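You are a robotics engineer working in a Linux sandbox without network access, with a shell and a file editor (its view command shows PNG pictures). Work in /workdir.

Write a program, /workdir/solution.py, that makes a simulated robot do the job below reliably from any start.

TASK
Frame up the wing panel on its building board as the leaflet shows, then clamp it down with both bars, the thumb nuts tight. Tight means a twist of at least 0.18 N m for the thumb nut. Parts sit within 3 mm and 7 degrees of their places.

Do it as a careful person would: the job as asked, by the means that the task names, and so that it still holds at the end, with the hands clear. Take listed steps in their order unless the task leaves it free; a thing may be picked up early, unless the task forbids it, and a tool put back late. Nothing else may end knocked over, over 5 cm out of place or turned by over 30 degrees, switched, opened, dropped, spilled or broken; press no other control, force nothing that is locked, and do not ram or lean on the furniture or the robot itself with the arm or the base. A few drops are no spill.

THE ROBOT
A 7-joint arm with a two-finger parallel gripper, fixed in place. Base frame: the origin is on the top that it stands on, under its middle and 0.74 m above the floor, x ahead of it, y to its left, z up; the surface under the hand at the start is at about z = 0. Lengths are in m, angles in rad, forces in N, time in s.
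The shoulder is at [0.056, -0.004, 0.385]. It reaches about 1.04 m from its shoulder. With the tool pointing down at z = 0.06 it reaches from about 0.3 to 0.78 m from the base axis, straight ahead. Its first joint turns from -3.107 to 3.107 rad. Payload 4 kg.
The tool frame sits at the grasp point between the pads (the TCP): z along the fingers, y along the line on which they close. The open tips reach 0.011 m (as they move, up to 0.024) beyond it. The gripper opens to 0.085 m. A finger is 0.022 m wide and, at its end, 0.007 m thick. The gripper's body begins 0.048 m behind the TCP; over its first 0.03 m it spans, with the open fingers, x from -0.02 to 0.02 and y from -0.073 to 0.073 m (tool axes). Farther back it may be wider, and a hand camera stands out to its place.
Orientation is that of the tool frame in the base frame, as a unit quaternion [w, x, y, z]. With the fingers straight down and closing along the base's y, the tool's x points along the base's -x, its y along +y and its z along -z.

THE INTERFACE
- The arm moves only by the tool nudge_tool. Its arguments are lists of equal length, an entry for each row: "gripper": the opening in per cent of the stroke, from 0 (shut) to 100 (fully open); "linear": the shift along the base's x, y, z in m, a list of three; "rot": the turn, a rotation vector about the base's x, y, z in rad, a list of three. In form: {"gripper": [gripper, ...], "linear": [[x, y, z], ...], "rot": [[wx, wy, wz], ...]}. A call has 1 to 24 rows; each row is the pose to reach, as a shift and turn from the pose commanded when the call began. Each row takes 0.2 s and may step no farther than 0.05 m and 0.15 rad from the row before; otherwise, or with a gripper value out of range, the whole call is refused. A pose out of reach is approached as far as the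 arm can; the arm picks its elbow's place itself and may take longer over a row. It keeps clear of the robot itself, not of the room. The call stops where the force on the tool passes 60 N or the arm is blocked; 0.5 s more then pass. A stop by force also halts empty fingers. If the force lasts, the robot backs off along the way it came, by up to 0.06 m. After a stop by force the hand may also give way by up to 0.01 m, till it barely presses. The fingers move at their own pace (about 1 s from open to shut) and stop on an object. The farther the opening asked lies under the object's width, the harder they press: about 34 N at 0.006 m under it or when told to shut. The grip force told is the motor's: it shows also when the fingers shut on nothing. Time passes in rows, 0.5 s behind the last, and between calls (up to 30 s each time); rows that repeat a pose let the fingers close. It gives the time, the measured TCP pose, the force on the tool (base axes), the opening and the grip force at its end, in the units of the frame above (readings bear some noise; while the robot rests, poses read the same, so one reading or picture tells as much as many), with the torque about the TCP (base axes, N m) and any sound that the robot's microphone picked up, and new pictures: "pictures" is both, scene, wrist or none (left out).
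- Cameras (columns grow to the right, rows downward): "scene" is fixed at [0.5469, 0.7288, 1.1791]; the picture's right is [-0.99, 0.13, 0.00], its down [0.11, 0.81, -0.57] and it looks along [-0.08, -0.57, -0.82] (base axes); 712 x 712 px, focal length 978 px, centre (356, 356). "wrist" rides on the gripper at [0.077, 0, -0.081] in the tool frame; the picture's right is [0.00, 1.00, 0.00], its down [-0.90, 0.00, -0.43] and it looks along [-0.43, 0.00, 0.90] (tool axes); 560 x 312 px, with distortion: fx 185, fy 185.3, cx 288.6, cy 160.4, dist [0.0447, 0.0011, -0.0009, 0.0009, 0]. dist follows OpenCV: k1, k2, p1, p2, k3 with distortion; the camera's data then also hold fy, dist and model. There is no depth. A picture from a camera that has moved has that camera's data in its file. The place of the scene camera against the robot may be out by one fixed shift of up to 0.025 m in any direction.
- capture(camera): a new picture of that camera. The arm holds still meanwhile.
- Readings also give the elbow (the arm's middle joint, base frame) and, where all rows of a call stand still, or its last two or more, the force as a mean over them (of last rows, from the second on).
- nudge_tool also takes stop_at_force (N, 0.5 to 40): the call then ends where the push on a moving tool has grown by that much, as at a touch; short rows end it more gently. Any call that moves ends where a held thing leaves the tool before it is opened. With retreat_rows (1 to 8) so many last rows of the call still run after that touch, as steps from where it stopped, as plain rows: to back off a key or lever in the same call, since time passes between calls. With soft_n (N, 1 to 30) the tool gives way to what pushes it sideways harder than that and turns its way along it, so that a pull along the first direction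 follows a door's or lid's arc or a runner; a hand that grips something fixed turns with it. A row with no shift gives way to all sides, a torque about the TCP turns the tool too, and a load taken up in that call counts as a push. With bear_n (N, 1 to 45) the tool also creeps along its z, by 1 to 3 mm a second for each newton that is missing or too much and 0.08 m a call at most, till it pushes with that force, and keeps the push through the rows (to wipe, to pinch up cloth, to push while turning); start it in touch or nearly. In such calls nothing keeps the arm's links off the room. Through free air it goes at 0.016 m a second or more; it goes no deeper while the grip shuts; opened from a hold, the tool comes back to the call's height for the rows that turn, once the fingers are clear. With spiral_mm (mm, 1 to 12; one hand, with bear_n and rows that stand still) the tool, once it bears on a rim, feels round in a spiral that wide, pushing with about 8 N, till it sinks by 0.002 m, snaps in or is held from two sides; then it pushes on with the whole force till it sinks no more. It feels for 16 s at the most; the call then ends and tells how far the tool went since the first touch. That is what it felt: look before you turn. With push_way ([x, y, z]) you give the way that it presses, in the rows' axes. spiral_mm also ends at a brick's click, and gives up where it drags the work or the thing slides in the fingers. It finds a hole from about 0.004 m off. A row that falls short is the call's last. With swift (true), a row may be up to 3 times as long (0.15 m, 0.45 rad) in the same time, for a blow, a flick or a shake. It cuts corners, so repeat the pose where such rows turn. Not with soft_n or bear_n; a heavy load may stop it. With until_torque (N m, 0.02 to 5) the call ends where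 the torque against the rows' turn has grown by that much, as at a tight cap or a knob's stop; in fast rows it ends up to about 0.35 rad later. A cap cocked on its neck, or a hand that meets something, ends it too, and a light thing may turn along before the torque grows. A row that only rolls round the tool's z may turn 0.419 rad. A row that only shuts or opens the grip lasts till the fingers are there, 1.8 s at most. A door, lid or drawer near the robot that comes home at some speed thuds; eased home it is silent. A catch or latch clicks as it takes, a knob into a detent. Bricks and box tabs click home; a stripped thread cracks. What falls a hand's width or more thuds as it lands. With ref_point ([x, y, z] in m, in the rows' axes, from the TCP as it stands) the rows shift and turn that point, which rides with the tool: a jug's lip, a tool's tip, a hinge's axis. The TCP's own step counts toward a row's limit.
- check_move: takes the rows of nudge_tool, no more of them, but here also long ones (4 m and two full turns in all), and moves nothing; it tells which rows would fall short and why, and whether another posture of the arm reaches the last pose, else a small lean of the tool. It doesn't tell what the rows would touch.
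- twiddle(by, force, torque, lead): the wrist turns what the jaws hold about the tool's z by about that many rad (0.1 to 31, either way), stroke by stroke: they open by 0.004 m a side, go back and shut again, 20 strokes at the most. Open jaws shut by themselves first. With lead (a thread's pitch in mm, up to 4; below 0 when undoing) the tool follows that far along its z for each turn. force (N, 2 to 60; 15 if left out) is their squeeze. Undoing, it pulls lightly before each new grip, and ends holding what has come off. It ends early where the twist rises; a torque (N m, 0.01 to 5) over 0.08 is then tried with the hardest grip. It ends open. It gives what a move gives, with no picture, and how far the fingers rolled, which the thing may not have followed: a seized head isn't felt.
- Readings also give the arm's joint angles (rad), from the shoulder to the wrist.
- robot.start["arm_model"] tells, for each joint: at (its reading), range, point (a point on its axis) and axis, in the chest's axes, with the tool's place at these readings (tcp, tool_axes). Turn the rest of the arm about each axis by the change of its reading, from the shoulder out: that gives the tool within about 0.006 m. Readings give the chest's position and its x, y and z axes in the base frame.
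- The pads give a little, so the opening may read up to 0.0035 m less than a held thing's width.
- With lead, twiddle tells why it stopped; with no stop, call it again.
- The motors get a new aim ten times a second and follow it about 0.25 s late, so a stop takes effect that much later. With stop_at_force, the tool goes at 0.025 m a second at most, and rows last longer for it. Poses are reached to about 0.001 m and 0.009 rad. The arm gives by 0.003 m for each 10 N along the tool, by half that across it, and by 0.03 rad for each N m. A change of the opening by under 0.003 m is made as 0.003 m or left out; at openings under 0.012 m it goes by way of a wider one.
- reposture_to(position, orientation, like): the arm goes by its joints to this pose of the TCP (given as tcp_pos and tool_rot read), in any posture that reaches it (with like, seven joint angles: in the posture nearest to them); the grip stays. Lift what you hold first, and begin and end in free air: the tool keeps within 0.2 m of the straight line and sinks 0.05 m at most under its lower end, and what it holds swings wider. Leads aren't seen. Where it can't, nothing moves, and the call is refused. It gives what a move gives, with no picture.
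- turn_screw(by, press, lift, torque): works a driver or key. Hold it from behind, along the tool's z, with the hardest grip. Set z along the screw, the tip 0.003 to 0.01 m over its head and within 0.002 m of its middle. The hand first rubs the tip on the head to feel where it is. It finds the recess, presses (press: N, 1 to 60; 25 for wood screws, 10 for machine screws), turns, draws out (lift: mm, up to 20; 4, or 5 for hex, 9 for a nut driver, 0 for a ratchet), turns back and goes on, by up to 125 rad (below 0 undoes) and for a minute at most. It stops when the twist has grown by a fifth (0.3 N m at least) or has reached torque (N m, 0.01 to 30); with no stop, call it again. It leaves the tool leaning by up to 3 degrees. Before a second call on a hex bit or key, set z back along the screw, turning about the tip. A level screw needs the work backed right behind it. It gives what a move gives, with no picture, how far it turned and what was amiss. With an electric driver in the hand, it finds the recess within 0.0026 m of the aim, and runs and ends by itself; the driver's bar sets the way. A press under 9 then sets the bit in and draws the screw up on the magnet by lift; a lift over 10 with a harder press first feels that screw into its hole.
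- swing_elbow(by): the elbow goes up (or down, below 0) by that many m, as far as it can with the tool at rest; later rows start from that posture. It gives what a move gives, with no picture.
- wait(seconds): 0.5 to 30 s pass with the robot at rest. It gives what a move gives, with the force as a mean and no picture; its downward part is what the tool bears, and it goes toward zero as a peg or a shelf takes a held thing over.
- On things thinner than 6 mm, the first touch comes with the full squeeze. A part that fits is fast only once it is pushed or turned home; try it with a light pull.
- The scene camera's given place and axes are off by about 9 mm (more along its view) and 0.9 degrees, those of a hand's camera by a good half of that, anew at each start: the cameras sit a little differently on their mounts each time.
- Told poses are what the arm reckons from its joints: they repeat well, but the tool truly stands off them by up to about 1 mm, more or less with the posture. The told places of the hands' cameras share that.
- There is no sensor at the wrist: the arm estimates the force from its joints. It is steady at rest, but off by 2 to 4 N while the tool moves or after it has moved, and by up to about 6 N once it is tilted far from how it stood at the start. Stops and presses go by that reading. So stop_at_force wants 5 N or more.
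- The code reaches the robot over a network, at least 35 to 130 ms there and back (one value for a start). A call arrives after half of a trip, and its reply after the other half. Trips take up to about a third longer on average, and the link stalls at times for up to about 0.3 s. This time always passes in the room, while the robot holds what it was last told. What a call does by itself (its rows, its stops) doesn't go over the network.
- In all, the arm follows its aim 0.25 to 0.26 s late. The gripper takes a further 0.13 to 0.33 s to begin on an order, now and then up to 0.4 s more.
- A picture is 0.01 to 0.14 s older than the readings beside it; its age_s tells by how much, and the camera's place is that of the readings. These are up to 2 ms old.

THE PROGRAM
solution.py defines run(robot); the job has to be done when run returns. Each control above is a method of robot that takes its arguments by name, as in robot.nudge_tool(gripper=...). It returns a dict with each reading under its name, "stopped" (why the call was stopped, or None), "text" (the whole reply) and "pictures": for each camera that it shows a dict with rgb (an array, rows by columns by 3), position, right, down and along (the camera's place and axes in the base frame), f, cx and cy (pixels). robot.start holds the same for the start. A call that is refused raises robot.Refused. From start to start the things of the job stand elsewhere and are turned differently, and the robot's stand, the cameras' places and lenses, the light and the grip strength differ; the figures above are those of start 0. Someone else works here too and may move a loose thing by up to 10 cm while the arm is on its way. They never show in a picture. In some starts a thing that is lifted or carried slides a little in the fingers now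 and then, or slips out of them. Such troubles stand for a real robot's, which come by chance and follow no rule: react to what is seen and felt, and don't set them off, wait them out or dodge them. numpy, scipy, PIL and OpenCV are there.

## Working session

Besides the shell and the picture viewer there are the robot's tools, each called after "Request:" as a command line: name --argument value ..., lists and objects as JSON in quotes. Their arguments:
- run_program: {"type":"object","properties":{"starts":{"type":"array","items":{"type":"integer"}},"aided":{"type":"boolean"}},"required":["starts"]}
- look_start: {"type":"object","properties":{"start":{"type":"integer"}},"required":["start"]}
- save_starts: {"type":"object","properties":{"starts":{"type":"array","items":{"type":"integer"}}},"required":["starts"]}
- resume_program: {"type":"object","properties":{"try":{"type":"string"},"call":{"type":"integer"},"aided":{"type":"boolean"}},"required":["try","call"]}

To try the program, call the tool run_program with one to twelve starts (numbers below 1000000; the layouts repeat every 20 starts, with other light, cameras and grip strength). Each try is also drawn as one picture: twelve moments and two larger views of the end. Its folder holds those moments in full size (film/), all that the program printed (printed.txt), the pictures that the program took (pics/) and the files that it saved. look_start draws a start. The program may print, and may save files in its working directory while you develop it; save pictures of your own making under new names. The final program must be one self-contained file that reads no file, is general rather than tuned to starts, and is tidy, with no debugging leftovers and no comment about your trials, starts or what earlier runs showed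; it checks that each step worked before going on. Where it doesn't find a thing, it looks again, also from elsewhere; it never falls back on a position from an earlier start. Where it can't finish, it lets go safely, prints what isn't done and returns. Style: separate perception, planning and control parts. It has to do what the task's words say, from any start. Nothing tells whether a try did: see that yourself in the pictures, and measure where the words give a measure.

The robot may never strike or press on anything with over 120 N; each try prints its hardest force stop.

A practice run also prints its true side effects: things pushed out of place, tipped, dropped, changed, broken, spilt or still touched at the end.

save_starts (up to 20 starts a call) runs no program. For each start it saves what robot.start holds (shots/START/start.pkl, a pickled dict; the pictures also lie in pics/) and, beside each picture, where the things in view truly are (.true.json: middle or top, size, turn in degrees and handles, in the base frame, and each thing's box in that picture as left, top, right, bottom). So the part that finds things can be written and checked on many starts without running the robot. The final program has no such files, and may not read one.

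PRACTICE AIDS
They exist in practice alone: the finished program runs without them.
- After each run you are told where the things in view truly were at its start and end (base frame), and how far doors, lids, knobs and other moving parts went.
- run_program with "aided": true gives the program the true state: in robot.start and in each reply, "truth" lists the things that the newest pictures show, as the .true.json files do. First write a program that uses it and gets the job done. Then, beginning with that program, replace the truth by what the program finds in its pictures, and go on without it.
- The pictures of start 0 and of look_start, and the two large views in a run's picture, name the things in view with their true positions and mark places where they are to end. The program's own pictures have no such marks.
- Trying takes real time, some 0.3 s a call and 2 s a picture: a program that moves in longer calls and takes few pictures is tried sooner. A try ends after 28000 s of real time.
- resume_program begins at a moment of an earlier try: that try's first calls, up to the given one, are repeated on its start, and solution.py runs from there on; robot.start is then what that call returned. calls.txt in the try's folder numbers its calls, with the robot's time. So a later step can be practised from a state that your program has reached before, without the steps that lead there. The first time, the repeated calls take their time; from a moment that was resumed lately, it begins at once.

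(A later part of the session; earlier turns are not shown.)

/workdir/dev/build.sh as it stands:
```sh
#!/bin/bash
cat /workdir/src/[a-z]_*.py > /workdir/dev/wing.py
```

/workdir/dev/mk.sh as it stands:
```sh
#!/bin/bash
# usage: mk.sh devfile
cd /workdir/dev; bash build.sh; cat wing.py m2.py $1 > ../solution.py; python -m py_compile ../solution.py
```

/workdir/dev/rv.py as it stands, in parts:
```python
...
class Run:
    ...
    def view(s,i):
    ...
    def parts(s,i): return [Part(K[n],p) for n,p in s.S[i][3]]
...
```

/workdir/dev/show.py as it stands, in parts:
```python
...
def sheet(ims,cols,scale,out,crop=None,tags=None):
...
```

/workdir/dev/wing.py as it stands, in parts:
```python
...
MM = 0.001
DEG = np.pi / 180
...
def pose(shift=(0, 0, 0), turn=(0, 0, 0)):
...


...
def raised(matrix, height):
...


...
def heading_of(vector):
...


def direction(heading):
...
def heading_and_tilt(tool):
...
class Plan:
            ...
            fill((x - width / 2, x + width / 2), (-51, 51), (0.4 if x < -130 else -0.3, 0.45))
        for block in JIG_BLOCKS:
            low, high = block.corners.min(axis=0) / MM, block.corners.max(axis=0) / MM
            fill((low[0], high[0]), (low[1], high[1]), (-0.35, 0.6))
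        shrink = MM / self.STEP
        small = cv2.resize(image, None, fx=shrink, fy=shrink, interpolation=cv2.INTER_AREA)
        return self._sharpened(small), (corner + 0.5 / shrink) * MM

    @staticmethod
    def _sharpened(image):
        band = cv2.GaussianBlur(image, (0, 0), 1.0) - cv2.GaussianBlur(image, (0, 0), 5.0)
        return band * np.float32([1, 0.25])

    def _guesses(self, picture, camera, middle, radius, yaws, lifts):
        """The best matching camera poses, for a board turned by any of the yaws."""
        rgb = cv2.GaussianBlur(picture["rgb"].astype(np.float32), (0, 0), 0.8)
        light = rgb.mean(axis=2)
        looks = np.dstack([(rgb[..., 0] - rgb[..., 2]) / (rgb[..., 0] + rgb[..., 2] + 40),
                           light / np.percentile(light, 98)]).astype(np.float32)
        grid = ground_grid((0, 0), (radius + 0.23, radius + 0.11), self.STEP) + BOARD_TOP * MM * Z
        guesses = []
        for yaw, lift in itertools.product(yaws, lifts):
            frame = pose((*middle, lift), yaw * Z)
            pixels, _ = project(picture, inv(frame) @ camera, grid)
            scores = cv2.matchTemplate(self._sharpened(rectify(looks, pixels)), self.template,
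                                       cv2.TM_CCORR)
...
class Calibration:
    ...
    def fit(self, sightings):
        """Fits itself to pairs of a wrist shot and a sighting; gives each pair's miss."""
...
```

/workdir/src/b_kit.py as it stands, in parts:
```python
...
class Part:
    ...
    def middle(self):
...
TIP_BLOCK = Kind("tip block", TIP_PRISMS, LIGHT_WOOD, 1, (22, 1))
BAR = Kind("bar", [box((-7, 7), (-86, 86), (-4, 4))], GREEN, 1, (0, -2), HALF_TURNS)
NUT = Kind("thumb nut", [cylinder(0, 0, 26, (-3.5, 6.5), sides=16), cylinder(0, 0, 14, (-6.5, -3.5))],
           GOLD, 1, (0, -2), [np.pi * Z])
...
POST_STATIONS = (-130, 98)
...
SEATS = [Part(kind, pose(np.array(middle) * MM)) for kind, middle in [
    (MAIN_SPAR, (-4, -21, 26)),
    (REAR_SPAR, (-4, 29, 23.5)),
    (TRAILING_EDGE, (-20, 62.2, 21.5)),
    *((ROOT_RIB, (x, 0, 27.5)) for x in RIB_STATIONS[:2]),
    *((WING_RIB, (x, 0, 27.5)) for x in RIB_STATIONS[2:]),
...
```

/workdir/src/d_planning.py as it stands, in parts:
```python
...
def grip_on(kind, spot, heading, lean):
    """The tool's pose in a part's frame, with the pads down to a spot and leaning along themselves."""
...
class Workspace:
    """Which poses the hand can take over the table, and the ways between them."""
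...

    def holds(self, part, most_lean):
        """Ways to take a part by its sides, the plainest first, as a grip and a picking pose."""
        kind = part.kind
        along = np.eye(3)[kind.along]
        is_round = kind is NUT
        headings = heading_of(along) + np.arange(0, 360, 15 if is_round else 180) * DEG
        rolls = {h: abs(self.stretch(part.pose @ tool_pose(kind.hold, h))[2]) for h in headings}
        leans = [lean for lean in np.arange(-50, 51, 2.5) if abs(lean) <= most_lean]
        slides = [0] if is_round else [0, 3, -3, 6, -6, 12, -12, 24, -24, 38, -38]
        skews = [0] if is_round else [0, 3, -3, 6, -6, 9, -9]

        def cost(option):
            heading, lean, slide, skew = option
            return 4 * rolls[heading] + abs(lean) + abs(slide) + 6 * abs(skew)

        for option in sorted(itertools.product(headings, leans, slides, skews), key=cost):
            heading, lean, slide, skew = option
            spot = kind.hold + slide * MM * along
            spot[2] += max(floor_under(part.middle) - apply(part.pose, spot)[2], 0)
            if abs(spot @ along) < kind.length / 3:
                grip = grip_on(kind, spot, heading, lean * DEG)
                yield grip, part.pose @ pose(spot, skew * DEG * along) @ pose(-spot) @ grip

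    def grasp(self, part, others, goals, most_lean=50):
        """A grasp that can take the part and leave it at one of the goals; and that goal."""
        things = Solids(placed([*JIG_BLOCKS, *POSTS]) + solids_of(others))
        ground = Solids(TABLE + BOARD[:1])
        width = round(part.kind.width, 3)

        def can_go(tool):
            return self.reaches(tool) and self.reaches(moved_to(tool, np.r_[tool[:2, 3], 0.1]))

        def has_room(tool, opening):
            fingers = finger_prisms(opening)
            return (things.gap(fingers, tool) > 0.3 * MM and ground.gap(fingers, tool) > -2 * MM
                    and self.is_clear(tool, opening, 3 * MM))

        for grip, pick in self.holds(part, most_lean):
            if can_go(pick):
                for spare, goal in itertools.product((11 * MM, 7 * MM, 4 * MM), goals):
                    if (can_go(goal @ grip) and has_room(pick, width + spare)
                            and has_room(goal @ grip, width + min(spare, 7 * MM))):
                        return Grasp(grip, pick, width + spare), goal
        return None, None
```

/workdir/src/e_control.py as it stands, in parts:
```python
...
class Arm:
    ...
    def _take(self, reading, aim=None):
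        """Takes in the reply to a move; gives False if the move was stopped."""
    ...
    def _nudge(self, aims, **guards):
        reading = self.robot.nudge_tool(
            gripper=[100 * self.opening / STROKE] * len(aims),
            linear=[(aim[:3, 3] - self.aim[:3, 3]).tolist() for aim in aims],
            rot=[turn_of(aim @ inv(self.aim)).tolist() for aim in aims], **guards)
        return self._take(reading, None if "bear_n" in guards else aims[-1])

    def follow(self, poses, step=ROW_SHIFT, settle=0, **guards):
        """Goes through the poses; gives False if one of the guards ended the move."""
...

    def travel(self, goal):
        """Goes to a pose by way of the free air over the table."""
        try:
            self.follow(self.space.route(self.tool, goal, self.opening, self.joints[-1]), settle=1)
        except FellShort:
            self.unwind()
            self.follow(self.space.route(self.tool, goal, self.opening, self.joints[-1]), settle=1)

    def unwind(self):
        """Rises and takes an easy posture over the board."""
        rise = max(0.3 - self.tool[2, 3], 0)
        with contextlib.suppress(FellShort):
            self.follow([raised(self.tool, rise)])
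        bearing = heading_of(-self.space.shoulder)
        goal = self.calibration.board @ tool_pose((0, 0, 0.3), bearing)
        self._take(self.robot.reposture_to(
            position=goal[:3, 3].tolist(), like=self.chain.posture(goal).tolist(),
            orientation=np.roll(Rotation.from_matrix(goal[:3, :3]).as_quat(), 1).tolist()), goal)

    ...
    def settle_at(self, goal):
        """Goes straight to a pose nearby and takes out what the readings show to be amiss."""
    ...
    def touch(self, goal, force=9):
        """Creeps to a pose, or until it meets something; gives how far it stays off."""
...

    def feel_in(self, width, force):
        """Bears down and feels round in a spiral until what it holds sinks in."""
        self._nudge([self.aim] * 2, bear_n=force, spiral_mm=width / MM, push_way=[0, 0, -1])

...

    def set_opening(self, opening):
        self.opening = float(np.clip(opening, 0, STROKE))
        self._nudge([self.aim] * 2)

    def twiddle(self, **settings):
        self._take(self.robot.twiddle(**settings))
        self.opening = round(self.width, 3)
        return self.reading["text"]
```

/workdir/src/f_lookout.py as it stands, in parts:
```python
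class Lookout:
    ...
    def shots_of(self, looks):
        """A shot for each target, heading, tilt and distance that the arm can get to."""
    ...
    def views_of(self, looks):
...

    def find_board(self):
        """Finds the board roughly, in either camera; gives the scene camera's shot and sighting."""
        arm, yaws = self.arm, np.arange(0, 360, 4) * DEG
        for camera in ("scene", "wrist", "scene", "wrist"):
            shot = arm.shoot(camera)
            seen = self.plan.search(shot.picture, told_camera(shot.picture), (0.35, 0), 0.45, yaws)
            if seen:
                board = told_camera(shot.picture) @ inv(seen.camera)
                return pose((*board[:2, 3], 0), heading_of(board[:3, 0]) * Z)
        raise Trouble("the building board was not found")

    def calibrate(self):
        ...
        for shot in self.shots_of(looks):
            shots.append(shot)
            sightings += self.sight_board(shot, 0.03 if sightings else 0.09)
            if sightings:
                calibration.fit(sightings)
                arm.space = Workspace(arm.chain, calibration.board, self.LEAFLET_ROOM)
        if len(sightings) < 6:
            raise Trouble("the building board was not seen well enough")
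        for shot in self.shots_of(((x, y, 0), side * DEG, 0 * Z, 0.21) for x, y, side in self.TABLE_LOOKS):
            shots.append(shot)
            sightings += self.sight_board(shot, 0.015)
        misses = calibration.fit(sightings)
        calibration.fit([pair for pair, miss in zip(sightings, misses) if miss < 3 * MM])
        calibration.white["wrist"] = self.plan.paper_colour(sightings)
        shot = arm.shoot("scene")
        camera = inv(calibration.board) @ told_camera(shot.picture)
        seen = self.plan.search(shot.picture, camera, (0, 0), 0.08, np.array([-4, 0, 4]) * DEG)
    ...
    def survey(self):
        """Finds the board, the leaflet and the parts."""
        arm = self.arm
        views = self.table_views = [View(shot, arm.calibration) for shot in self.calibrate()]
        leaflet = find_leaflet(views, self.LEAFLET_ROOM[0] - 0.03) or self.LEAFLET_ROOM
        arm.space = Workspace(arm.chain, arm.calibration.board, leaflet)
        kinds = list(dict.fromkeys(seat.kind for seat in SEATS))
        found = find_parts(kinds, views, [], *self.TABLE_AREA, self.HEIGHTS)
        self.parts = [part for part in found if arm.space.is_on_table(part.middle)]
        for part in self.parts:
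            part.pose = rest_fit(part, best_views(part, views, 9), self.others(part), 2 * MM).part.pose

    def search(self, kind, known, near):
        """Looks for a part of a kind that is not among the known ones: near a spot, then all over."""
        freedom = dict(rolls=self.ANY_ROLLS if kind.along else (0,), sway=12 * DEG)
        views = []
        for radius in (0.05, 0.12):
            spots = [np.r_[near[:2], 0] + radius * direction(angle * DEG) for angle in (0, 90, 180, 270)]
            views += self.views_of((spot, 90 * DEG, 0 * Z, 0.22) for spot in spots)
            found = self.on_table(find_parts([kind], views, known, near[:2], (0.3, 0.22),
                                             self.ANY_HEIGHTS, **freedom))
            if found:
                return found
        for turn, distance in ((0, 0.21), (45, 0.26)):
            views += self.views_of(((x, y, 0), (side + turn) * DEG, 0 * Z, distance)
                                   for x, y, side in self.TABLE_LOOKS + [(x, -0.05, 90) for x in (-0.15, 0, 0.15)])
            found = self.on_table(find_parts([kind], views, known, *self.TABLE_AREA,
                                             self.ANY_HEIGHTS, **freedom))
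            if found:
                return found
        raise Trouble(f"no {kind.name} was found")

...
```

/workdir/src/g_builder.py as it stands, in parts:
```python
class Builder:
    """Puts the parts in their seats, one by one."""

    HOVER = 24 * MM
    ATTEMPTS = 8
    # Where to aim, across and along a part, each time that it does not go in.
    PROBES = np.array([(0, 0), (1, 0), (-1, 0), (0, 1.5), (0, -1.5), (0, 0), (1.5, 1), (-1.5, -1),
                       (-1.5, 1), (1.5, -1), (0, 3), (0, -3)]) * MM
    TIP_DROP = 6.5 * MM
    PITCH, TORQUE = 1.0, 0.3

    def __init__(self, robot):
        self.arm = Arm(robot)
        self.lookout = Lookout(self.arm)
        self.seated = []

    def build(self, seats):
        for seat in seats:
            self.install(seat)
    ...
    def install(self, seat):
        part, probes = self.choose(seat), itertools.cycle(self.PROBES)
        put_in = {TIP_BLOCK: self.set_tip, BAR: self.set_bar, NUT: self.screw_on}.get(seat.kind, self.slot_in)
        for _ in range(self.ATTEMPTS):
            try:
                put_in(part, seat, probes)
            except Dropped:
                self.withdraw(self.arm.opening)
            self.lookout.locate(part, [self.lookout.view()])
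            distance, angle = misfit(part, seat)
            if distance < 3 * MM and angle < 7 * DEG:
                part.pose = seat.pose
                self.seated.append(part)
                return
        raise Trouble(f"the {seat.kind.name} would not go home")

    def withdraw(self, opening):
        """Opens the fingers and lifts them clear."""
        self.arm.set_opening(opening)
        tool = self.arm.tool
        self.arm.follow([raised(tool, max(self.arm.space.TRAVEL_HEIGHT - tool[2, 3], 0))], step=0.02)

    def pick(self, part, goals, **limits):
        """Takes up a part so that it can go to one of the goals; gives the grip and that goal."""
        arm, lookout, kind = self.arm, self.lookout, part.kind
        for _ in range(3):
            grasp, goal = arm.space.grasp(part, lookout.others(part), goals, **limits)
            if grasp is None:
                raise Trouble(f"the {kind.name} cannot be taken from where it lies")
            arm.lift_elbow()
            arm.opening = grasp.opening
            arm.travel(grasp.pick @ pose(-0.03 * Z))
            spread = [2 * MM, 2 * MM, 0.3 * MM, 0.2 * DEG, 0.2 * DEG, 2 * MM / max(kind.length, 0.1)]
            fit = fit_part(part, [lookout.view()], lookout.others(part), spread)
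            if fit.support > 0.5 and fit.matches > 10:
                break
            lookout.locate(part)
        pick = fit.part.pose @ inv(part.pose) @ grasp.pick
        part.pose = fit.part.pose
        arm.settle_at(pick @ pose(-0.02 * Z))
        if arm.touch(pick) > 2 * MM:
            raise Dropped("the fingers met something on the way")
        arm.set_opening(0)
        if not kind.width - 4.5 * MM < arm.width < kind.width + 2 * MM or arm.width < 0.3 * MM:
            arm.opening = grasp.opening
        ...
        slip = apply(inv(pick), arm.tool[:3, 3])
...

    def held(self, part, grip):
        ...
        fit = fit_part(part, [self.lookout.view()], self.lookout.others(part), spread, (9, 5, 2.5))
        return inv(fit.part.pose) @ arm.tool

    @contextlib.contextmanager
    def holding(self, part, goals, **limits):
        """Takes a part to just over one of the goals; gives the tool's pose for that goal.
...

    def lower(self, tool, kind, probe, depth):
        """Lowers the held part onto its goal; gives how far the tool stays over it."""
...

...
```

```bash
cd /workdir; cat dev/m2.py dev/d1.py dev/d2.py dev/rv.py dev/show.py; ls runs; cat runs/017_start13/log.txt | tail -80; cat runs/017_start13/calls.txt | tail -70
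```

```text
# ---------------- dev ----------------
import re, pickle, os, sys, time, traceback
def _f(x): return '%.1f'%x
np.set_printoptions(formatter={'float':_f},linewidth=200)
LOG=open('log.txt','w'); SHOTS=[]; STATE={}
def say(*a):
    with np.printoptions(formatter={'float':_f},linewidth=200): print(*a,file=LOG,flush=True)
NAMES={'trailing edge':'trailing edge strip','leading edge':'leading edge strip','tip block':'wing tip block'}
def truth_of(part,reading):
    t=reading.get('truth')
    if not t: return None
    t=t['things'] if isinstance(t,dict) else t
    TB=STATE['TB']; L=[(apply(inv(TB),x['centre']),x['yaw']-np.degrees(heading_of(TB[:3,0])),x['tilt']) for x in t if x['name']==NAMES.get(part.kind.name,part.kind.name)]
    return min(L,key=lambda x:norm(x[0]-part.middle)) if L else None
def vs(part,at=None):
    at=part.pose if at is None else at
    t=truth_of(Part(part.kind,at),STATE.get('cap',{}))
    if t is None or part.kind in(BAR,NUT) and 0: return ''
    return 'true-est [%.1f %.1f %.1f] yaw %.1f tilt %.1f'%(*(t[0]-at[:3,3])*1000,(t[1]-np.degrees(heading_of(at[:3,0]))+90)%180-90,t[2])
def tw(m): 
    t=twist_of(m); return np.r_[t[:3]*1000,np.degrees(t[3:])]
def wrap(cls,name,after):
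    f=getattr(cls,name) if cls else globals()[name]
    def g(*a,**k):
        r=f(*a,**k); after(r,*a,**k); return r
    setattr(cls,name,g) if cls else globals().__setitem__(name,g)
def brief(r): return ' | '.join(l for l in r['text'].split(chr(10)) if not re.match('(time_s|tool_rot|joint|elbow|chest|grasp_f|truth|truly)',l))[:600]
class Spy:
    def __init__(s,r): s.r=r; s.start=r.start; s.Refused=r.Refused; s.n=0
    def __getattr__(s,n):
        def f(**k):
            r=getattr(s.r,n)(**k); s.n+=1; STATE['n']=s.n
            if n=='capture': STATE['cap']=r
            elif r['stopped'] and 'stop_at_force' not in k or n in('twiddle','reposture_to'): say('   !',n,r['stopped'],brief(r) if n=='twiddle' else '')
            return r
        return f
def spy(B):
    def shot(r,*a,**k): SHOTS.append((STATE.get('tag'),tuple(r),STATE['cap'].get('truth'),[(p.kind.name,p.pose) for p in B.lookout.parts]))
    wrap(Arm,'shoot',shot)
    def fitted(r,guess,views,*a,**k):
        who=sys._getframe(2).f_code.co_name
        if who not in('survey','identify','<listcomp>','rest_fit') and sys._getframe(3).f_code.co_name!='survey': say('   fit',who,'#%d'%(len(SHOTS)-1),'%.2f %d'%(r.support,r.matches),tw(inv(guess.pose)@r.part.pose),vs(r.part))
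    wrap(None,'fit_part',fitted); wrap(None,'rest_fit',fitted)
    wrap(Arm,'feel_in',lambda r,a,*x,**k: say('   feel',a.tool[:3,3]*1000,np.array(a.reading['force']),brief(a.reading)))
    wrap(Arm,'touch',lambda r,a,goal,*x,**k: say('   touch',(a.tool-goal)[:3,3]*1000,np.array(a.reading['force']),'stop' if a.reading['stopped'] else '','call',STATE['n']))
    wrap(Arm,'rub',lambda r,a,*x,**k: say('   rub',a.tool[:3,3]*1000,np.array(a.reading['force'])))
    wrap(Arm,'settle_at',lambda r,a,goal: say('   settled',tw(pose(-goal[:3,3])@a.tool@inv(goal)@pose(goal[:3,3]))))
    wrap(Workspace,'grasp',lambda r,s,p,*a,**k: say('   grasp',p.middle*1000,None if r[0] is None else np.r_[r[0].grip[:3,3]*1000,np.degrees(heading_and_tilt(r[0].pick)[0]),np.degrees(heading_and_tilt(r[0].pick)[1][:2]),r[0].opening*1000]))
    wrap(None,'misfit',lambda r,p,s: sys._getframe(2).f_code.co_name=='holding' or say('   misfit %.1f %.1f'%(r[0]*1000,np.degrees(r[1])),tw(inv(s.pose)@p.pose),'| seat',vs(p,s.pose)))
    wrap(Lookout,'search',lambda r,*a: say('   SEARCH',[tw(p.pose) for p in r]))
    f=Builder.install
    def install(s,seat):
        i=SEATS.index(seat); STATE['tag']=i; dump(B,'state%d.pkl'%i); say(i,seat.kind.name,'call',STATE.get('n'),'t',s.arm.reading['time_s']); f(s,seat)
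    Builder.install=install
def dump(B,name):
    c=B.arm.calibration
    pickle.dump(dict(cal={k:v for k,v in c.__dict__.items() if k!='chain'},leaflet=B.arm.space.leaflet,parts=[(p.kind.name,p.pose,p in B.seated) for p in B.lookout.parts],aim=B.arm.aim,opening=B.arm.opening,start={k:v for k,v in STATE['start'].items() if k not in('pictures','truth')},TB=STATE['TB'],n=STATE.get('n')),open(name,'wb'))
def restore(B,name):
    d=pickle.load(open(name,'rb')); K={s.kind.name:s.kind for s in SEATS}; a=B.arm
    a.chain=Chain(d['start']); a.calibration=Calibration(a.chain,None); a.calibration.__dict__.update(d['cal']); a.space=Workspace(a.chain,a.calibration.board,d['leaflet'])
    a.aim,a.opening=d['aim'],d['opening']; STATE.update(TB=d['TB'],start=d['start'])
    for n,p,s in d['parts']:
        B.lookout.parts.append(Part(K[n],p)); B.seated+=[B.lookout.parts[-1]]*s
    S=pickle.load(open(os.path.dirname(name)+'/shots.pkl','rb'))
    S=[s for s in S if s[0] is None]; SHOTS.extend(S)
    B.lookout.table_views=[View(Shot(*s[1]),a.calibration) for s in S if s[1][0]=='wrist'][:27]
def run(robot):
    robot=Spy(robot); B=Builder(robot); spy(B); STATE['start']=robot.start; first=0
    try:
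        num=int(re.search(r'start(\d+)',os.getcwd()).group(1))
        if RESUME: run_,name,first=RESUME[num]; restore(B,'/workdir/runs/%s_start%d/state%s.pkl'%(run_,num,name))
        else:
            B.lookout.survey(); sys.path.insert(0,'/workdir/dev'); import cal
            STATE['TB']=cal.Wof(num%20)@pose([0.0042,-0.1731,0]) if robot.start.get('truth') else B.arm.calibration.board
            say('found',len(B.lookout.parts),'leaflet',np.array(B.arm.space.leaflet)*1000,'board',tw(inv(STATE['TB'])@B.arm.calibration.board))
        DEV(B,first)
    except Exception as e:
        say(traceback.format_exc()); print('FAILED at',STATE.get('tag'),repr(e))
    finally:
        pickle.dump(SHOTS,open('shots.pkl','wb'))
        if B.arm.space: STATE.setdefault('TB',np.eye(4)); dump(B,'stateend.pkl')
RESUME=None
def DEV(B,first): B.build(SEATS[first:15])
RESUME={7:('016','end',15),13:('016','end',15)}
def DEV(B,first):
    B.ATTEMPTS=1
    for seat in SEATS[first:]:
        try: B.install(seat)
        except Trouble as e:
            say('TROUBLE',e); B.seated.append(B.choose(seat))
# load a run of the real program
import pickle,cv2,numpy as np,os
from wing import *
from show import sheet
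np.set_printoptions(precision=2,suppress=True,linewidth=200)
K={s.kind.name:s.kind for s in SEATS}
class Run:
    def __init__(s,name):
        s.name=name; d=s.state=pickle.load(open(f'/workdir/runs/{name}/stateend.pkl','rb'))
        s.chain=Chain(d['start']); s.cal=Calibration(s.chain,None); s.cal.__dict__.update(d['cal']); s.TB=d['TB']
        s.S=pickle.load(open(f'/workdir/runs/{name}/shots.pkl','rb')); s._v={}
        s.space=Workspace(s.chain,s.cal.board,d['leaflet'])
    def view(s,i):
        if i not in s._v: s._v[i]=View(Shot(*s.S[i][1]),s.cal)
        return s._v[i]
    def parts(s,i): return [Part(K[n],p) for n,p in s.S[i][3]]
    def truth(s,i):
        t=s.S[i][2]; t=t['things'] if isinstance(t,dict) else t
        return [(x['name'],apply(inv(s.TB),x['centre'])*1000,x['yaw']-np.degrees(heading_of(s.TB[:3,0])),x['tilt']) for x in t]
def tw(m):
    t=twist_of(m); return np.r_[t[:3]*1000,np.degrees(t[3:])]
def overlay(view,part,others,scale=3,reach=2.5,centre=None,size=None,paint=False):
    im=view.picture['rgb']
    if paint: im=np.dstack([np.clip(view.paints[part.kind.paint]*600+60,0,255).astype(np.uint8)]*3)
    im=cv2.resize(im,None,fx=scale,fy=scale,interpolation=cv2.INTER_CUBIC).copy()
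    o=Outline(view,part,Surroundings(others,part.kind.paint))
    if len(o.points):
        pl,sh,_=o.measure(part.pose,reach); px=view.project(apply(part.pose,o.points))[0]
        out=unit(view.project(apply(part.pose,o.points+0.2*MM*o.outward))[0]-px)
        for p,d,s_,n in zip(px,pl,sh,out):
            a=((p+0.5)*scale-0.5); b=((p+d*n+0.5)*scale-0.5)
            cv2.circle(im,tuple(np.int32(a*8)),10,(0,200,0) if s_ else (255,0,255),-1,cv2.LINE_AA,3)
            if s_: cv2.line(im,tuple(np.int32(a*8)),tuple(np.int32(b*8)),(255,0,0),1,cv2.LINE_AA,3)
    if centre is not None:
        c=(view.project(np.array(centre))[0]*scale).astype(int); w,h=size
        im=cv2.copyMakeBorder(im,h,h,w,w,0)[np.clip(c[1],0,im.shape[0])+h//2:,np.clip(c[0],0,im.shape[1])+w//2:][:h,:w]
    return im
import pickle, sys, cv2, numpy as np
def load(run): return pickle.load(open(f'/workdir/runs/{run}/shots.pkl','rb'))
def sheet(ims,cols,scale,out,crop=None,tags=None):
    o=[]
    for k,im in enumerate(ims):
        if crop: im=im[crop[1]:crop[3],crop[0]:crop[2]]
        im=cv2.resize(im,None,fx=scale,fy=scale,interpolation=cv2.INTER_CUBIC)[...,::-1].copy()
        if tags: cv2.putText(im,tags[k],(4,16),0,0.5,(0,0,255),1)
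        o.append(im)
    while len(o)%cols: o.append(o[0]*0)
    cv2.imwrite(out,np.vstack([np.hstack(o[i:i+cols]) for i in range(0,len(o),cols)]))
002_start1
003_start7
004_start7
005_start6
006_start6
007_start6
008_start6
009_start6
010_start0
010_start1
010_start2
010_start3
010_start4
010_start5
011_start0
011_start10
011_start11
011_start12
011_start13
011_start14
011_start15
011_start16
011_start17
011_start7
011_start8
011_start9
012_start0
012_start7
013_start0
013_start13
013_start15
013_start17
013_start18
013_start2
013_start8
013_start9
014_start0
014_start9
015_start0
015_start13
015_start2
015_start7
016_start0
016_start13
016_start2
016_start7
017_start13
15 tip block call None t 542.2
   grasp [262.3 170.1 16.7] [-0.0 22.9 24.0 90.0 -2.5 -0.0 48.0]
   fit pick #29 0.99 90 [-0.0 0.1 0.1 -0.1 0.0 -0.0] true-est [0.8 0.6 0.3] yaw -0.0 tilt 0.0
   settled [0.1 0.4 -0.1 0.1 0.1 -0.1]
   touch [-0.4 0.3 -0.2] [0.1 -0.1 0.2]  call 7
   fit held #30 0.84 48 [0.2 -0.2 0.0 -0.0 -0.0 -0.0] true-est [0.4 0.9 0.8] yaw -1.0 tilt 0.0
   settled [0.0 0.4 -0.1 -0.0 0.2 -0.0]
   touch [-0.0 0.2 0.1] [-0.5 -0.2 0.9]  call 14
   fit locate #33 0.98 112 [-0.2 1.0 -0.1 0.0 0.0 0.5] true-est [0.7 -0.1 0.1] yaw -0.5 tilt 0.0
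   misfit 1.2 0.5 [-0.2 1.0 -0.1 0.0 0.0 0.5] | seat true-est [0.5 0.9 0.0] yaw 0.0 tilt 0.0
16 bar call 21 t 569.8
   grasp [-315.0 144.8 15.9] [-0.0 -0.0 22.2 180.0 -0.0 -0.0 25.0]
   fit pick #34 0.99 87 [0.3 0.4 -0.1 0.1 0.0 0.0] 
   settled [-0.4 -0.1 0.1 0.1 0.2 0.1]
   touch [0.3 -0.4 0.4] [-0.4 -0.5 0.8]  call 26
   fit held #35 0.76 47 [0.3 -0.7 -0.0 -0.0 0.0 -0.0] 
   settled [-0.4 0.3 0.1 0.1 0.1 0.0]
   touch [-0.4 -0.0 1.0] [-0.5 -0.4 4.0]  call 33
   fit locate #38 0.88 187 [-0.5 0.2 0.1 -0.0 0.0 -0.0] 
   misfit 0.5 0.0 [-0.5 0.2 0.1 -0.0 0.0 -0.0] | seat 
17 bar call 40 t 598.2
   grasp [-317.8 181.6 16.0] [-0.0 1.8 23.0 178.0 -0.2 -5.0 25.0]
   fit pick #39 0.99 87 [0.6 0.2 -0.1 0.0 0.0 -0.0] 
   settled [-0.0 -0.1 0.2 0.2 -0.0 -0.1]
   touch [-0.3 -0.7 -0.1] [0.1 0.1 0.5]  call 46
   fit held #40 0.97 60 [0.1 0.1 -0.0 0.0 0.0 -0.0] 
   settled [0.1 -0.5 -0.1 -0.3 0.2 -0.1]
   touch [0.1 -0.1 1.2] [-0.2 -0.8 3.2]  call 54
   fit locate #43 0.90 190 [-0.0 -0.2 0.2 -0.0 -0.0 -0.2] 
   misfit 0.4 0.2 [-0.0 -0.2 0.2 -0.0 -0.0 -0.2] | seat 
18 thumb nut call 61 t 627.6
   grasp [366.0 -62.1 6.4] [0.0 -0.0 21.7 31.0 0.0 0.0 37.0]
   fit pick #44 0.82 31 [-0.0 -0.0 -0.0 0.0 -0.0 -0.0] 
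   settled [-0.2 0.3 -0.1 -0.2 -0.2 -0.0]
   touch [0.0 0.2 0.2] [-0.4 0.2 0.7]  call 66
   fit held #45 1.00 6 [0.2 -1.2 -0.0 0.0 0.0 0.0] 
   settled [0.2 0.5 -0.2 0.3 0.1 0.1]
   touch [-0.0 -0.3 0.3] [-0.5 1.8 1.4]  call 72
   ! twiddle None tcp_pos: [0.4574, -0.033, 0.0822] | force: [-0.8, 0.0, -0.4] | mean force: [-0.95, -0.1, -0.32] | torque: [0.13, -0.28, -0.34] | width: 0.0389 | fingers rolled: 16.232 | strokes: 6
   ! twiddle the grip shut on nothing tcp_pos: [0.4578, -0.0337, 0.0846] | force: [-0.7, -0.3, 0.7] | mean force: [-0.69, -0.24, 0.74] | torque: [0.13, -0.23, 0.0] | width: 0.0 | fingers rolled: 9.652 | strokes: 5 | stopped: the grip shut on nothing
   ! twiddle the jaws are shut, and hold nothing tcp_pos: [0.4578, -0.0337, 0.0846] | force: [-0.7, -0.3, 0.7] | mean force: [-0.7, -0.24, 0.7] | torque: [0.12, -0.23, 0.01] | width: 0.0 | fingers rolled: 0.0 | strokes: 0 | stopped: the jaws are shut, and hold nothing
   ! twiddle the jaws are shut, and hold nothing tcp_pos: [0.4578, -0.0337, 0.0846] | force: [-0.7, -0.2, 0.7] | mean force: [-0.72, -0.22, 0.69] | torque: [0.1, -0.22, 0.01] | width: 0.0 | fingers rolled: 0.0 | strokes: 0 | stopped: the jaws are shut, and hold nothing
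   fit locate #48 0.96 43 [-0.0 0.0 -9.3 0.0 -0.0 -0.4] 
   misfit 2.7 0.0 [-0.0 0.0 2.7 0.0 -0.0 -0.4] | seat 
19 thumb nut call 83 t 790.3
   grasp [425.8 27.2 6.7] [-0.0 -0.0 21.7 32.6 0.0 0.0 37.0]
   fit pick #49 0.84 32 [-0.5 -0.1 -0.0 -0.0 0.0 -0.1] 
   settled [0.1 -0.3 -0.1 0.1 -0.0 -0.0]
   touch [0.2 -0.2 -0.8] [-0.5 -0.7 1.8]  call 87
   fit held #50 1.00 7 [0.3 -0.0 -0.0 -0.0 0.0 0.0] 
   settled [0.2 -0.2 -0.5 0.4 0.1 0.1]
   touch [-0.2 0.4 0.0] [-0.3 0.0 0.8]  call 95
   ! twiddle None tcp_pos: [0.2956, -0.1943, 0.0811] | force: [-0.3, 1.2, -1.0] | mean force: [-0.11, 0.91, -1.11] | torque: [-0.26, -0.22, -0.14] | width: 0.038 | fingers rolled: 15.533 | strokes: 6
   ! twiddle None tcp_pos: [0.2962, -0.1945, 0.0798] | force: [0.9, 0.2, 0.4] | mean force: [0.91, 0.27, 0.4] | torque: [-0.05, 0.08, 0.02] | width: 0.036 | fingers rolled: 12.566 | strokes: 5
   ! twiddle None tcp_pos: [0.2964, -0.195, 0.0794] | force: [-0.9, -0.4, -0.3] | mean force: [-0.9, -0.42, -0.76] | torque: [-0.04, -0.2, -0.18] | width: 0.036 | fingers rolled: 12.566 | strokes: 5
   ! twiddle the twist at the wrist rose to the torque asked for tcp_pos: [0.2962, -0.1948, 0.0793] | force: [0.3, 0.4, 0.8] | mean force: [0.32, 0.38, 0.84] | torque: [0.04, 0.06, -0.09] | width: 0.036 | fingers rolled: 0.384 | strokes: 2 | stopped: the twist at the wrist rose to the torque asked for
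   fit locate #53 0.90 52 [-0.5 -0.6 -5.6 -0.1 1.0 -1.6] 
   misfit 0.4 0.0 [0.0 -0.3 0.3 -0.0 -0.0 -22.4] | seat 
394 596.1 s nudge_tool
395 596.2 s capture
396 598.2 s nudge_tool
397 598.3 s capture
398 602.8 s nudge_tool
399 603.8 s nudge_tool
400 603.9 s capture
401 604.9 s nudge_tool
402 605.9 s nudge_tool
403 607.9 s nudge_tool
404 609.5 s nudge_tool
405 613.7 s nudge_tool
406 615.1 s nudge_tool
407 615.2 s capture
408 616.5 s nudge_tool
409 617.5 s nudge_tool
410 618.5 s nudge_tool
411 620.9 s nudge_tool
412 622.5 s nudge_tool
413 623.5 s nudge_tool
414 623.6 s capture
415 625.2 s nudge_tool
416 625.3 s capture
417 627.6 s nudge_tool
418 627.7 s capture
419 631.8 s nudge_tool
420 631.9 s capture
421 632.9 s nudge_tool
422 633.9 s nudge_tool
423 636.0 s nudge_tool
424 637.6 s nudge_tool
425 641.8 s nudge_tool
426 643.0 s nudge_tool
427 643.1 s capture
428 644.3 s nudge_tool
429 646.7 s nudge_tool
430 711.1 s twiddle
431 779.2 s twiddle
432 781.3 s twiddle
433 783.4 s twiddle
434 785.0 s nudge_tool
435 785.8 s nudge_tool
436 785.9 s capture
437 788.0 s nudge_tool
438 788.0 s capture
439 790.3 s nudge_tool
440 790.4 s capture
441 794.6 s nudge_tool
442 794.8 s capture
443 795.8 s nudge_tool
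444 797.8 s nudge_tool
445 799.4 s nudge_tool
446 803.0 s nudge_tool
447 803.1 s capture
448 804.3 s nudge_tool
449 805.3 s nudge_tool
450 806.3 s nudge_tool
451 807.3 s nudge_tool
452 809.7 s nudge_tool
453 873.7 s twiddle
454 934.7 s twiddle
455 995.1 s twiddle
456 1021.9 s twiddle
457 1022.9 s nudge_tool
458 1024.0 s nudge_tool
459 1024.1 s capture
460 1027.4 s nudge_tool
461 1027.5 s capture
462 1029.5 s nudge_tool
463 1029.6 s capture
```

View /workdir/start0/pics/000_scene.png

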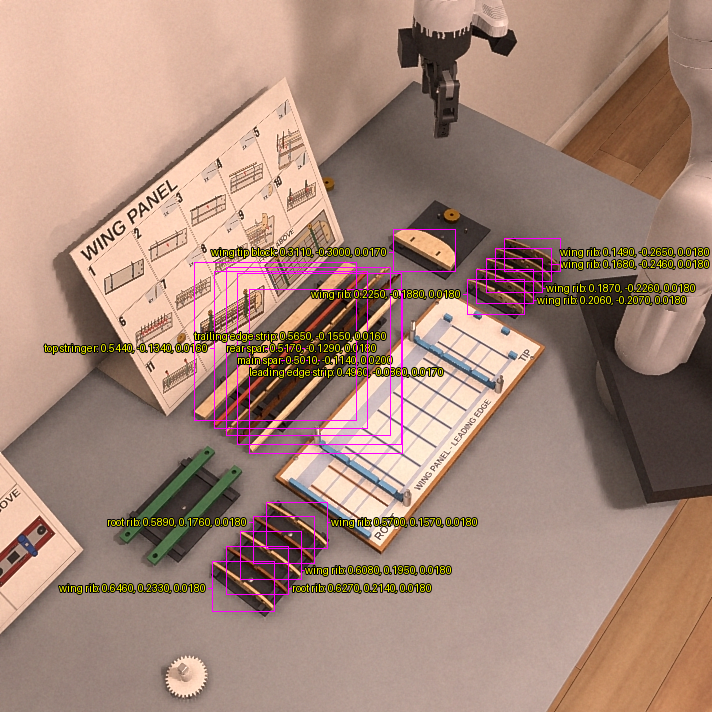

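```bash
cd /workdir; python - <<'E'
import re
p='src/g_builder.py'; s=open(p).read()
a=s.index('    def lower(self, tool, kind, probe, depth):')
s=s[:a]+'''    def lower(self, tool, probes, depth=0.0, perch=5.5 * MM):
        """Lowers the held part, trying here and there while it perches; tells whether it sank."""
        arm = self.arm
        along = direction(heading_and_tilt(tool)[0])
        for across_by, along_by in itertools.islice(probes, 5):
            aim = pose(across_by * np.cross(Z, along) + along_by * along) @ tool
            arm.rise_to(aim[2, 3] + self.HOVER - MM, step=8 * MM)
            arm.settle_at(raised(aim, self.HOVER))
            arm.touch(raised(aim, -depth), 12)
            if arm.tool[2, 3] < aim[2, 3] + perch:
                return True
        return False

    def slot_in(self, part, seat, probes):
        """Lowers a strip, a rib or a bar into its slots or over its posts.

        Outside the combs it is not pressed, for that would lever the spars out.
        """
        depth = 2 * MM if POST_STATIONS[0] <= round(seat.middle[0] / MM) <= POST_STATIONS[1] else 0
        with self.holding(part, [seat.pose @ twin for twin in part.kind.symmetries]) as tool:
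            self.lower(tool, probes, depth)

    def set_tip(self, part, seat, probes):
        """Starts the tip block on the spars' tabs, as low as the last rib lets the finger go."""
        with self.holding(part, [raised(seat.pose, self.TIP_DROP)]) as tool:
            self.lower(tool, [next(probes)])
        part.pose = seat.pose

    def screw_on(self, part, seat, probes):
        """Slips a nut over its stud, down to where the thread takes, and tightens it."""
        start = raised(seat.pose, self.THREAD)
        if norm((part.middle - seat.middle)[:2]) > 3 * MM or part.middle[2] > start[2, 3] + 3 * MM:
            goals = [start @ pose(turn=angle * Z) for angle in np.arange(0, 360, 30) * DEG]
            with self.holding(part, goals, most_lean=0) as tool:
                self.lower(tool, probes, perch=4 * MM)
        if self.tighten(seat):
            part.pose = seat.pose

    def tighten(self, seat):
        """Turns a nut down until the torque is there twice running; tells whether it got there."""
        arm, opening = self.arm, NUT.width + 9 * MM
        tool = seat.pose @ grip_on(NUT, 0 * Z, heading_of(seat.middle - arm.space.shoulder), 0)
        arm.opening = opening
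        arm.travel(raised(tool, self.HOVER))
        stops = []
        while stops[-2:] != [True, True] and len(stops) < 8 and arm.width > NUT.width / 2:
            arm.settle_at(tool)
            stops.append(arm.twiddle(by=15, lead=self.PITCH, torque=self.TORQUE))
        self.withdraw(opening)
        return stops[-2:] == [True, True]
'''
s=s.replace("    PITCH, TORQUE = 1.0, 0.3\n","    THREAD, PITCH, TORQUE = 6.5 * MM, 1.0, 0.3\n")
s=s.replace("{TIP_BLOCK: self.set_tip, BAR: self.set_bar, NUT: self.screw_on}","{TIP_BLOCK: self.set_tip, NUT: self.screw_on}")
s=s.replace('''        tool = self.arm.tool
        self.arm.follow([raised(tool, max(self.arm.space.TRAVEL_HEIGHT - tool[2, 3], 0))], step=0.02)
''','''        self.arm.rise_to(Workspace.TRAVEL_HEIGHT)
''')
s=s.replace('''        return inv(fit.part.pose) @ arm.tool
''','''        return inv(fit.part.pose) @ arm.tool if fit.matches >= 10 else grip
''')
open(p,'w').write(s)
p='src/e_control.py'; s=open(p).read()
a=s.index('    def feel_in('); b=s.index('    def set_opening')
s=s[:a]+s[b:]
s=s.replace('''        self._take(self.robot.twiddle(**settings))
        self.opening = round(self.width, 3)
        return self.reading["text"]
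''','''        """Turns what is between the fingers, stroke by stroke; tells whether it met the torque."""
        self._take(self.robot.twiddle(**settings))
        self.opening = round(self.width, 3)
        return "torque" in (self.reading["stopped"] or "")
''')
s=s.replace('''    def travel(self, goal):''','''    def rise_to(self, height, step=0.02):
        self.follow([raised(self.tool, max(height - self.tool[2, 3], 0))], step=step)

    def travel(self, goal):''')
s=s.replace('''        rise = max(0.3 - self.tool[2, 3], 0)
        with contextlib.suppress(FellShort):
            self.follow([raised(self.tool, rise)])
''','''        with contextlib.suppress(FellShort):
            self.rise_to(0.3)
''')
s=s.replace('''None if "bear_n" in guards else aims[-1])''','aims[-1])')
open(p,'w').write(s)
p='dev/m2.py'; s=open(p).read()
s=re.sub(r"    wrap\(Arm,'feel_in'.*\n","",s); s=re.sub(r"    wrap\(Arm,'rub'.*\n","",s)
open(p,'w').write(s)
E
cat > dev/d1.py <<'E'
RESUME=None
def DEV(B,first): B.build(SEATS[first:])
E
grep -n "slip\|left the" runs/0*/log.txt | head; dev/mk.sh d1.py && echo ok; cat runs/016_start0/log.txt | head -12
```

```text
runs/010_start1/log.txt:44:stop stopped in row 3: the held thing left the tool; the commanded pose is now the measured one
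runs/010_start2/log.txt:48:stop stopped in row 6: the held thing left the tool; the commanded pose is now the measured one
runs/011_start10/log.txt:19:stop stopped in row 3: the held thing left the tool; the commanded pose is now the measured one
runs/011_start10/log.txt:50:stop stopped in row 1: the held thing left the tool; the commanded pose is now the measured one
runs/011_start14/log.txt:43:stop stopped in row 3: the held thing left the tool; the commanded pose is now the measured one
runs/011_start9/log.txt:24:stop stopped in row 3: the held thing left the tool; the commanded pose is now the measured one
runs/011_start9/log.txt:48:stop stopped in row 3: the held thing left the tool; the commanded pose is now the measured one
runs/014_start0/log.txt:53:   ! nudge_tool stopped in row 5: the held thing left the tool; the commanded pose is now the measured one 
runs/014_start9/log.txt:17:   ! nudge_tool stopped in row 5: the held thing left the tool; the commanded pose is now the measured one 
runs/015_start0/log.txt:42:   ! nudge_tool stopped in row 2: the held thing left the tool; the commanded pose is now the measured one 
ok
found 19 leaflet [274.0 126.0] board [-0.7 0.4 0.7 0.0 0.0 0.0]
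0 main spar call 67 t 114.1
   grasp [-4.0 173.1 19.8] [0.0 -0.0 18.1 -180.0 0.0 0.0 10.0]
   fit pick #29 1.00 51 [-0.2 -0.2 -0.0 -0.0 0.0 -0.2] true-est [-0.0716  0.6329  0.2419] yaw 0.2 tilt 0.0
   settled [0.2 -0.2 0.3 0.2 -0.1 -0.3]
   touch [0.1 0.4 -0.1] [1.1 -0.9 -0.5]  call 74
   settled [0.8 0.3 -0.0 -0.0 0.3 -0.1]
   touch [-0.3 0.4 3.4] [-0.8 -1.1 0.5] stop call 81
   misfit 0.9 0.3 [-0.3 0.5 -0.1 0.2 -0.1 -0.1] | seat true-est [ -0.3 194.5  -6. ] yaw 0.0 tilt 0.0
   fit locate #34 0.93 173 [0.1 0.4 0.2 -0.0 -0.0 -0.0] true-est [-0.3838  0.3033 -0.2066] yaw 0.0 tilt 0.0
   misfit 0.6 0.0 [0.1 0.4 0.2 -0.0 -0.0 -0.0] | seat true-est [-0.3     0.7527 -0.    ] yaw 0.0 tilt 0.0
1 rear spar call 93 t 159.9
```

```bash
cd /workdir/dev; cat > t30.py <<'E'
from rv import *
R=Run('016_start0')
V=[R.view(i) for i,s in enumerate(R.S) if s[0] is None and s[1][0]=='wrist']
print(len(V),R.space.leaflet,[(p.kind.name,p.middle*1000) for p in R.parts(30) if p.kind is NUT])
sheet([v.picture['rgb'] for v in V[-12:-3]],3,1,'/workdir/v/a.png',tags=[str(v.eye*1000) for v in V[-12:-3]])
E
python t30.py
```

```text
27 (np.float64(0.274), np.float64(0.1260000000000003)) [('thumb nut', array([341.29, 177.67,  11.93]))]
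```

View /workdir/v/a.png

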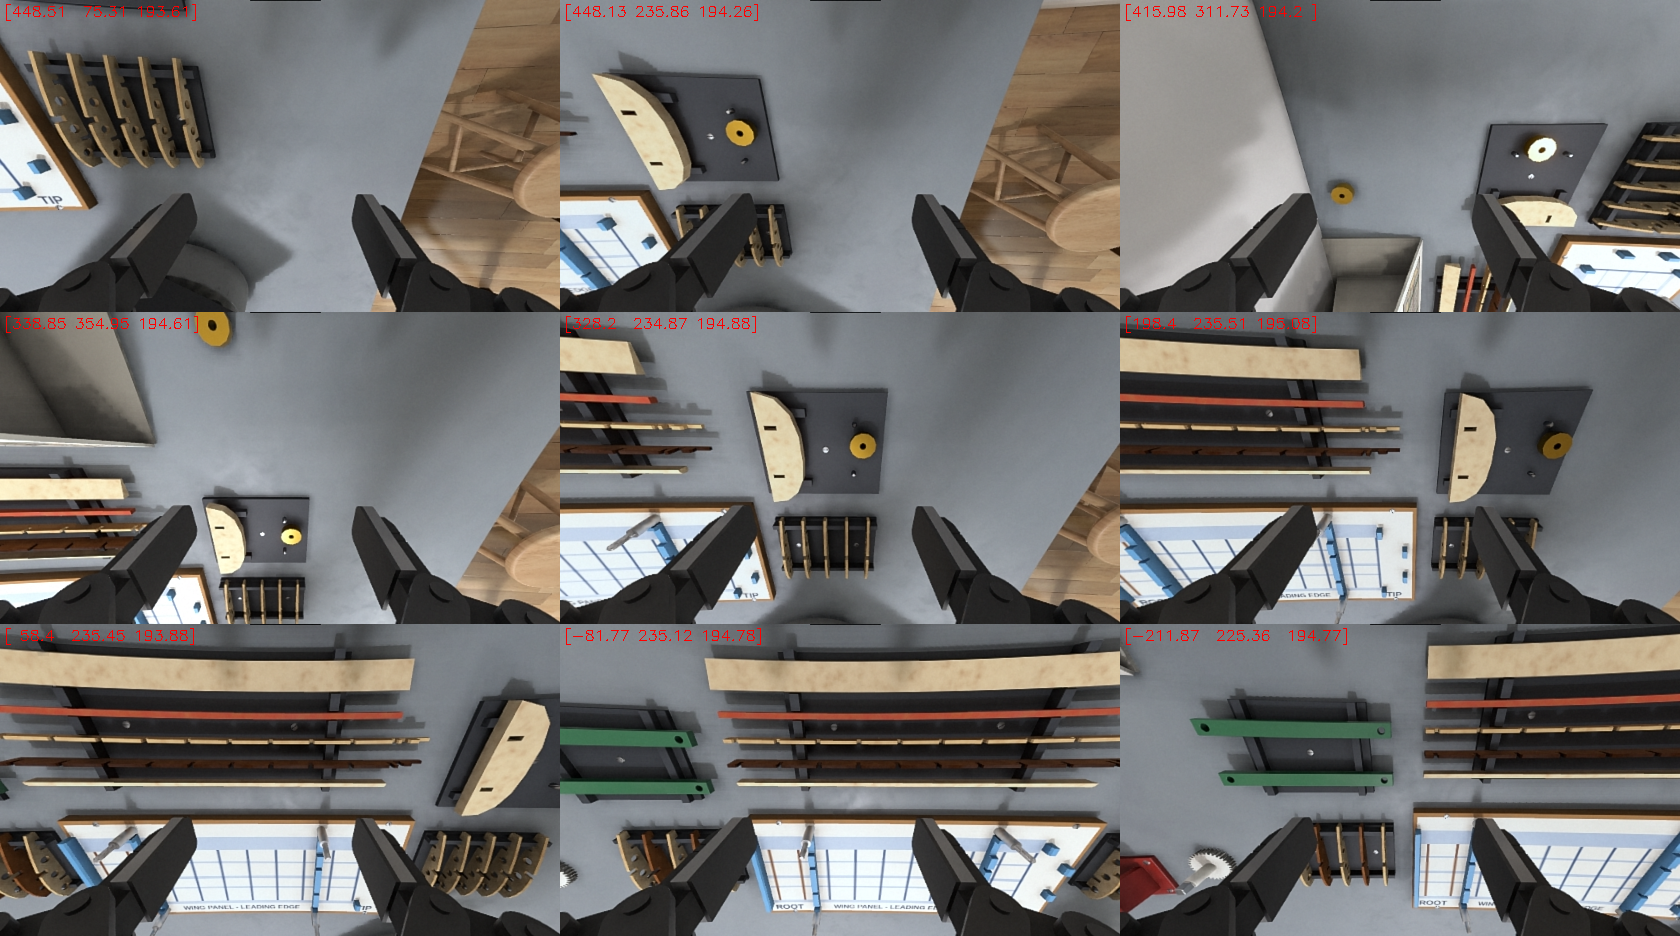

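```bash
cd /workdir; python - <<'E'
import re
p='src/f_lookout.py'; s=open(p).read()
s=s.replace('''        arm.space = Workspace(arm.chain, arm.calibration.board, leaflet)
        kinds =''','''        arm.space = Workspace(arm.chain, arm.calibration.board, leaflet)
        views += self.views_of(self.looks_down(self.nook_looks()))
        kinds =''')
s=s.replace('''self.shots_of(((x, y, 0), side * DEG, 0 * Z, 0.21) for x, y, side in self.TABLE_LOOKS)''','self.shots_of(self.looks_down(self.TABLE_LOOKS))')
s=s.replace('''    def find_board(self):''','''    @staticmethod
    def looks_down(spots, turn=0, distance=0.21):
        return [((x, y, 0), (side + turn) * DEG, 0 * Z, distance) for x, y, side in spots]

    def nook_looks(self):
        """Looks at the table beyond the leaflet's end."""
        foot, end = self.arm.space.leaflet
        return [(end + x, foot + 0.08, side) for x, side in ((0.09, 90), (0.1, 0), (0.2, 45))]

    def find_board(self):''')
s=s.replace('''            views += self.views_of(((x, y, 0), (side + turn) * DEG, 0 * Z, distance)
                                   for x, y, side in self.TABLE_LOOKS + [(x, -0.05, 90) for x in (-0.15, 0, 0.15)])
''','''            spots = self.nook_looks() + self.TABLE_LOOKS + [(x, -0.05, 90) for x in (-0.15, 0, 0.15)]
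            views += self.views_of(self.looks_down(spots, turn, distance))
''')
open(p,'w').write(s)
p='src/d_planning.py'; s=open(p).read()
s=s.replace("def holds(self, part, most_lean):","def holds(self, part):").replace("[lean for lean in np.arange(-50, 51, 2.5) if abs(lean) <= most_lean]","np.arange(-50, 51, 2.5)")
s=s.replace("def grasp(self, part, others, goals, most_lean=50):","def grasp(self, part, others, goals):").replace("self.holds(part, most_lean)","self.holds(part)")
open(p,'w').write(s)
p='src/g_builder.py'; s=open(p).read()
s=s.replace(", most_lean=0","").replace(", **limits","")
open(p,'w').write(s)
E
dev/mk.sh d1.py && echo ok
```

```text
ok
```

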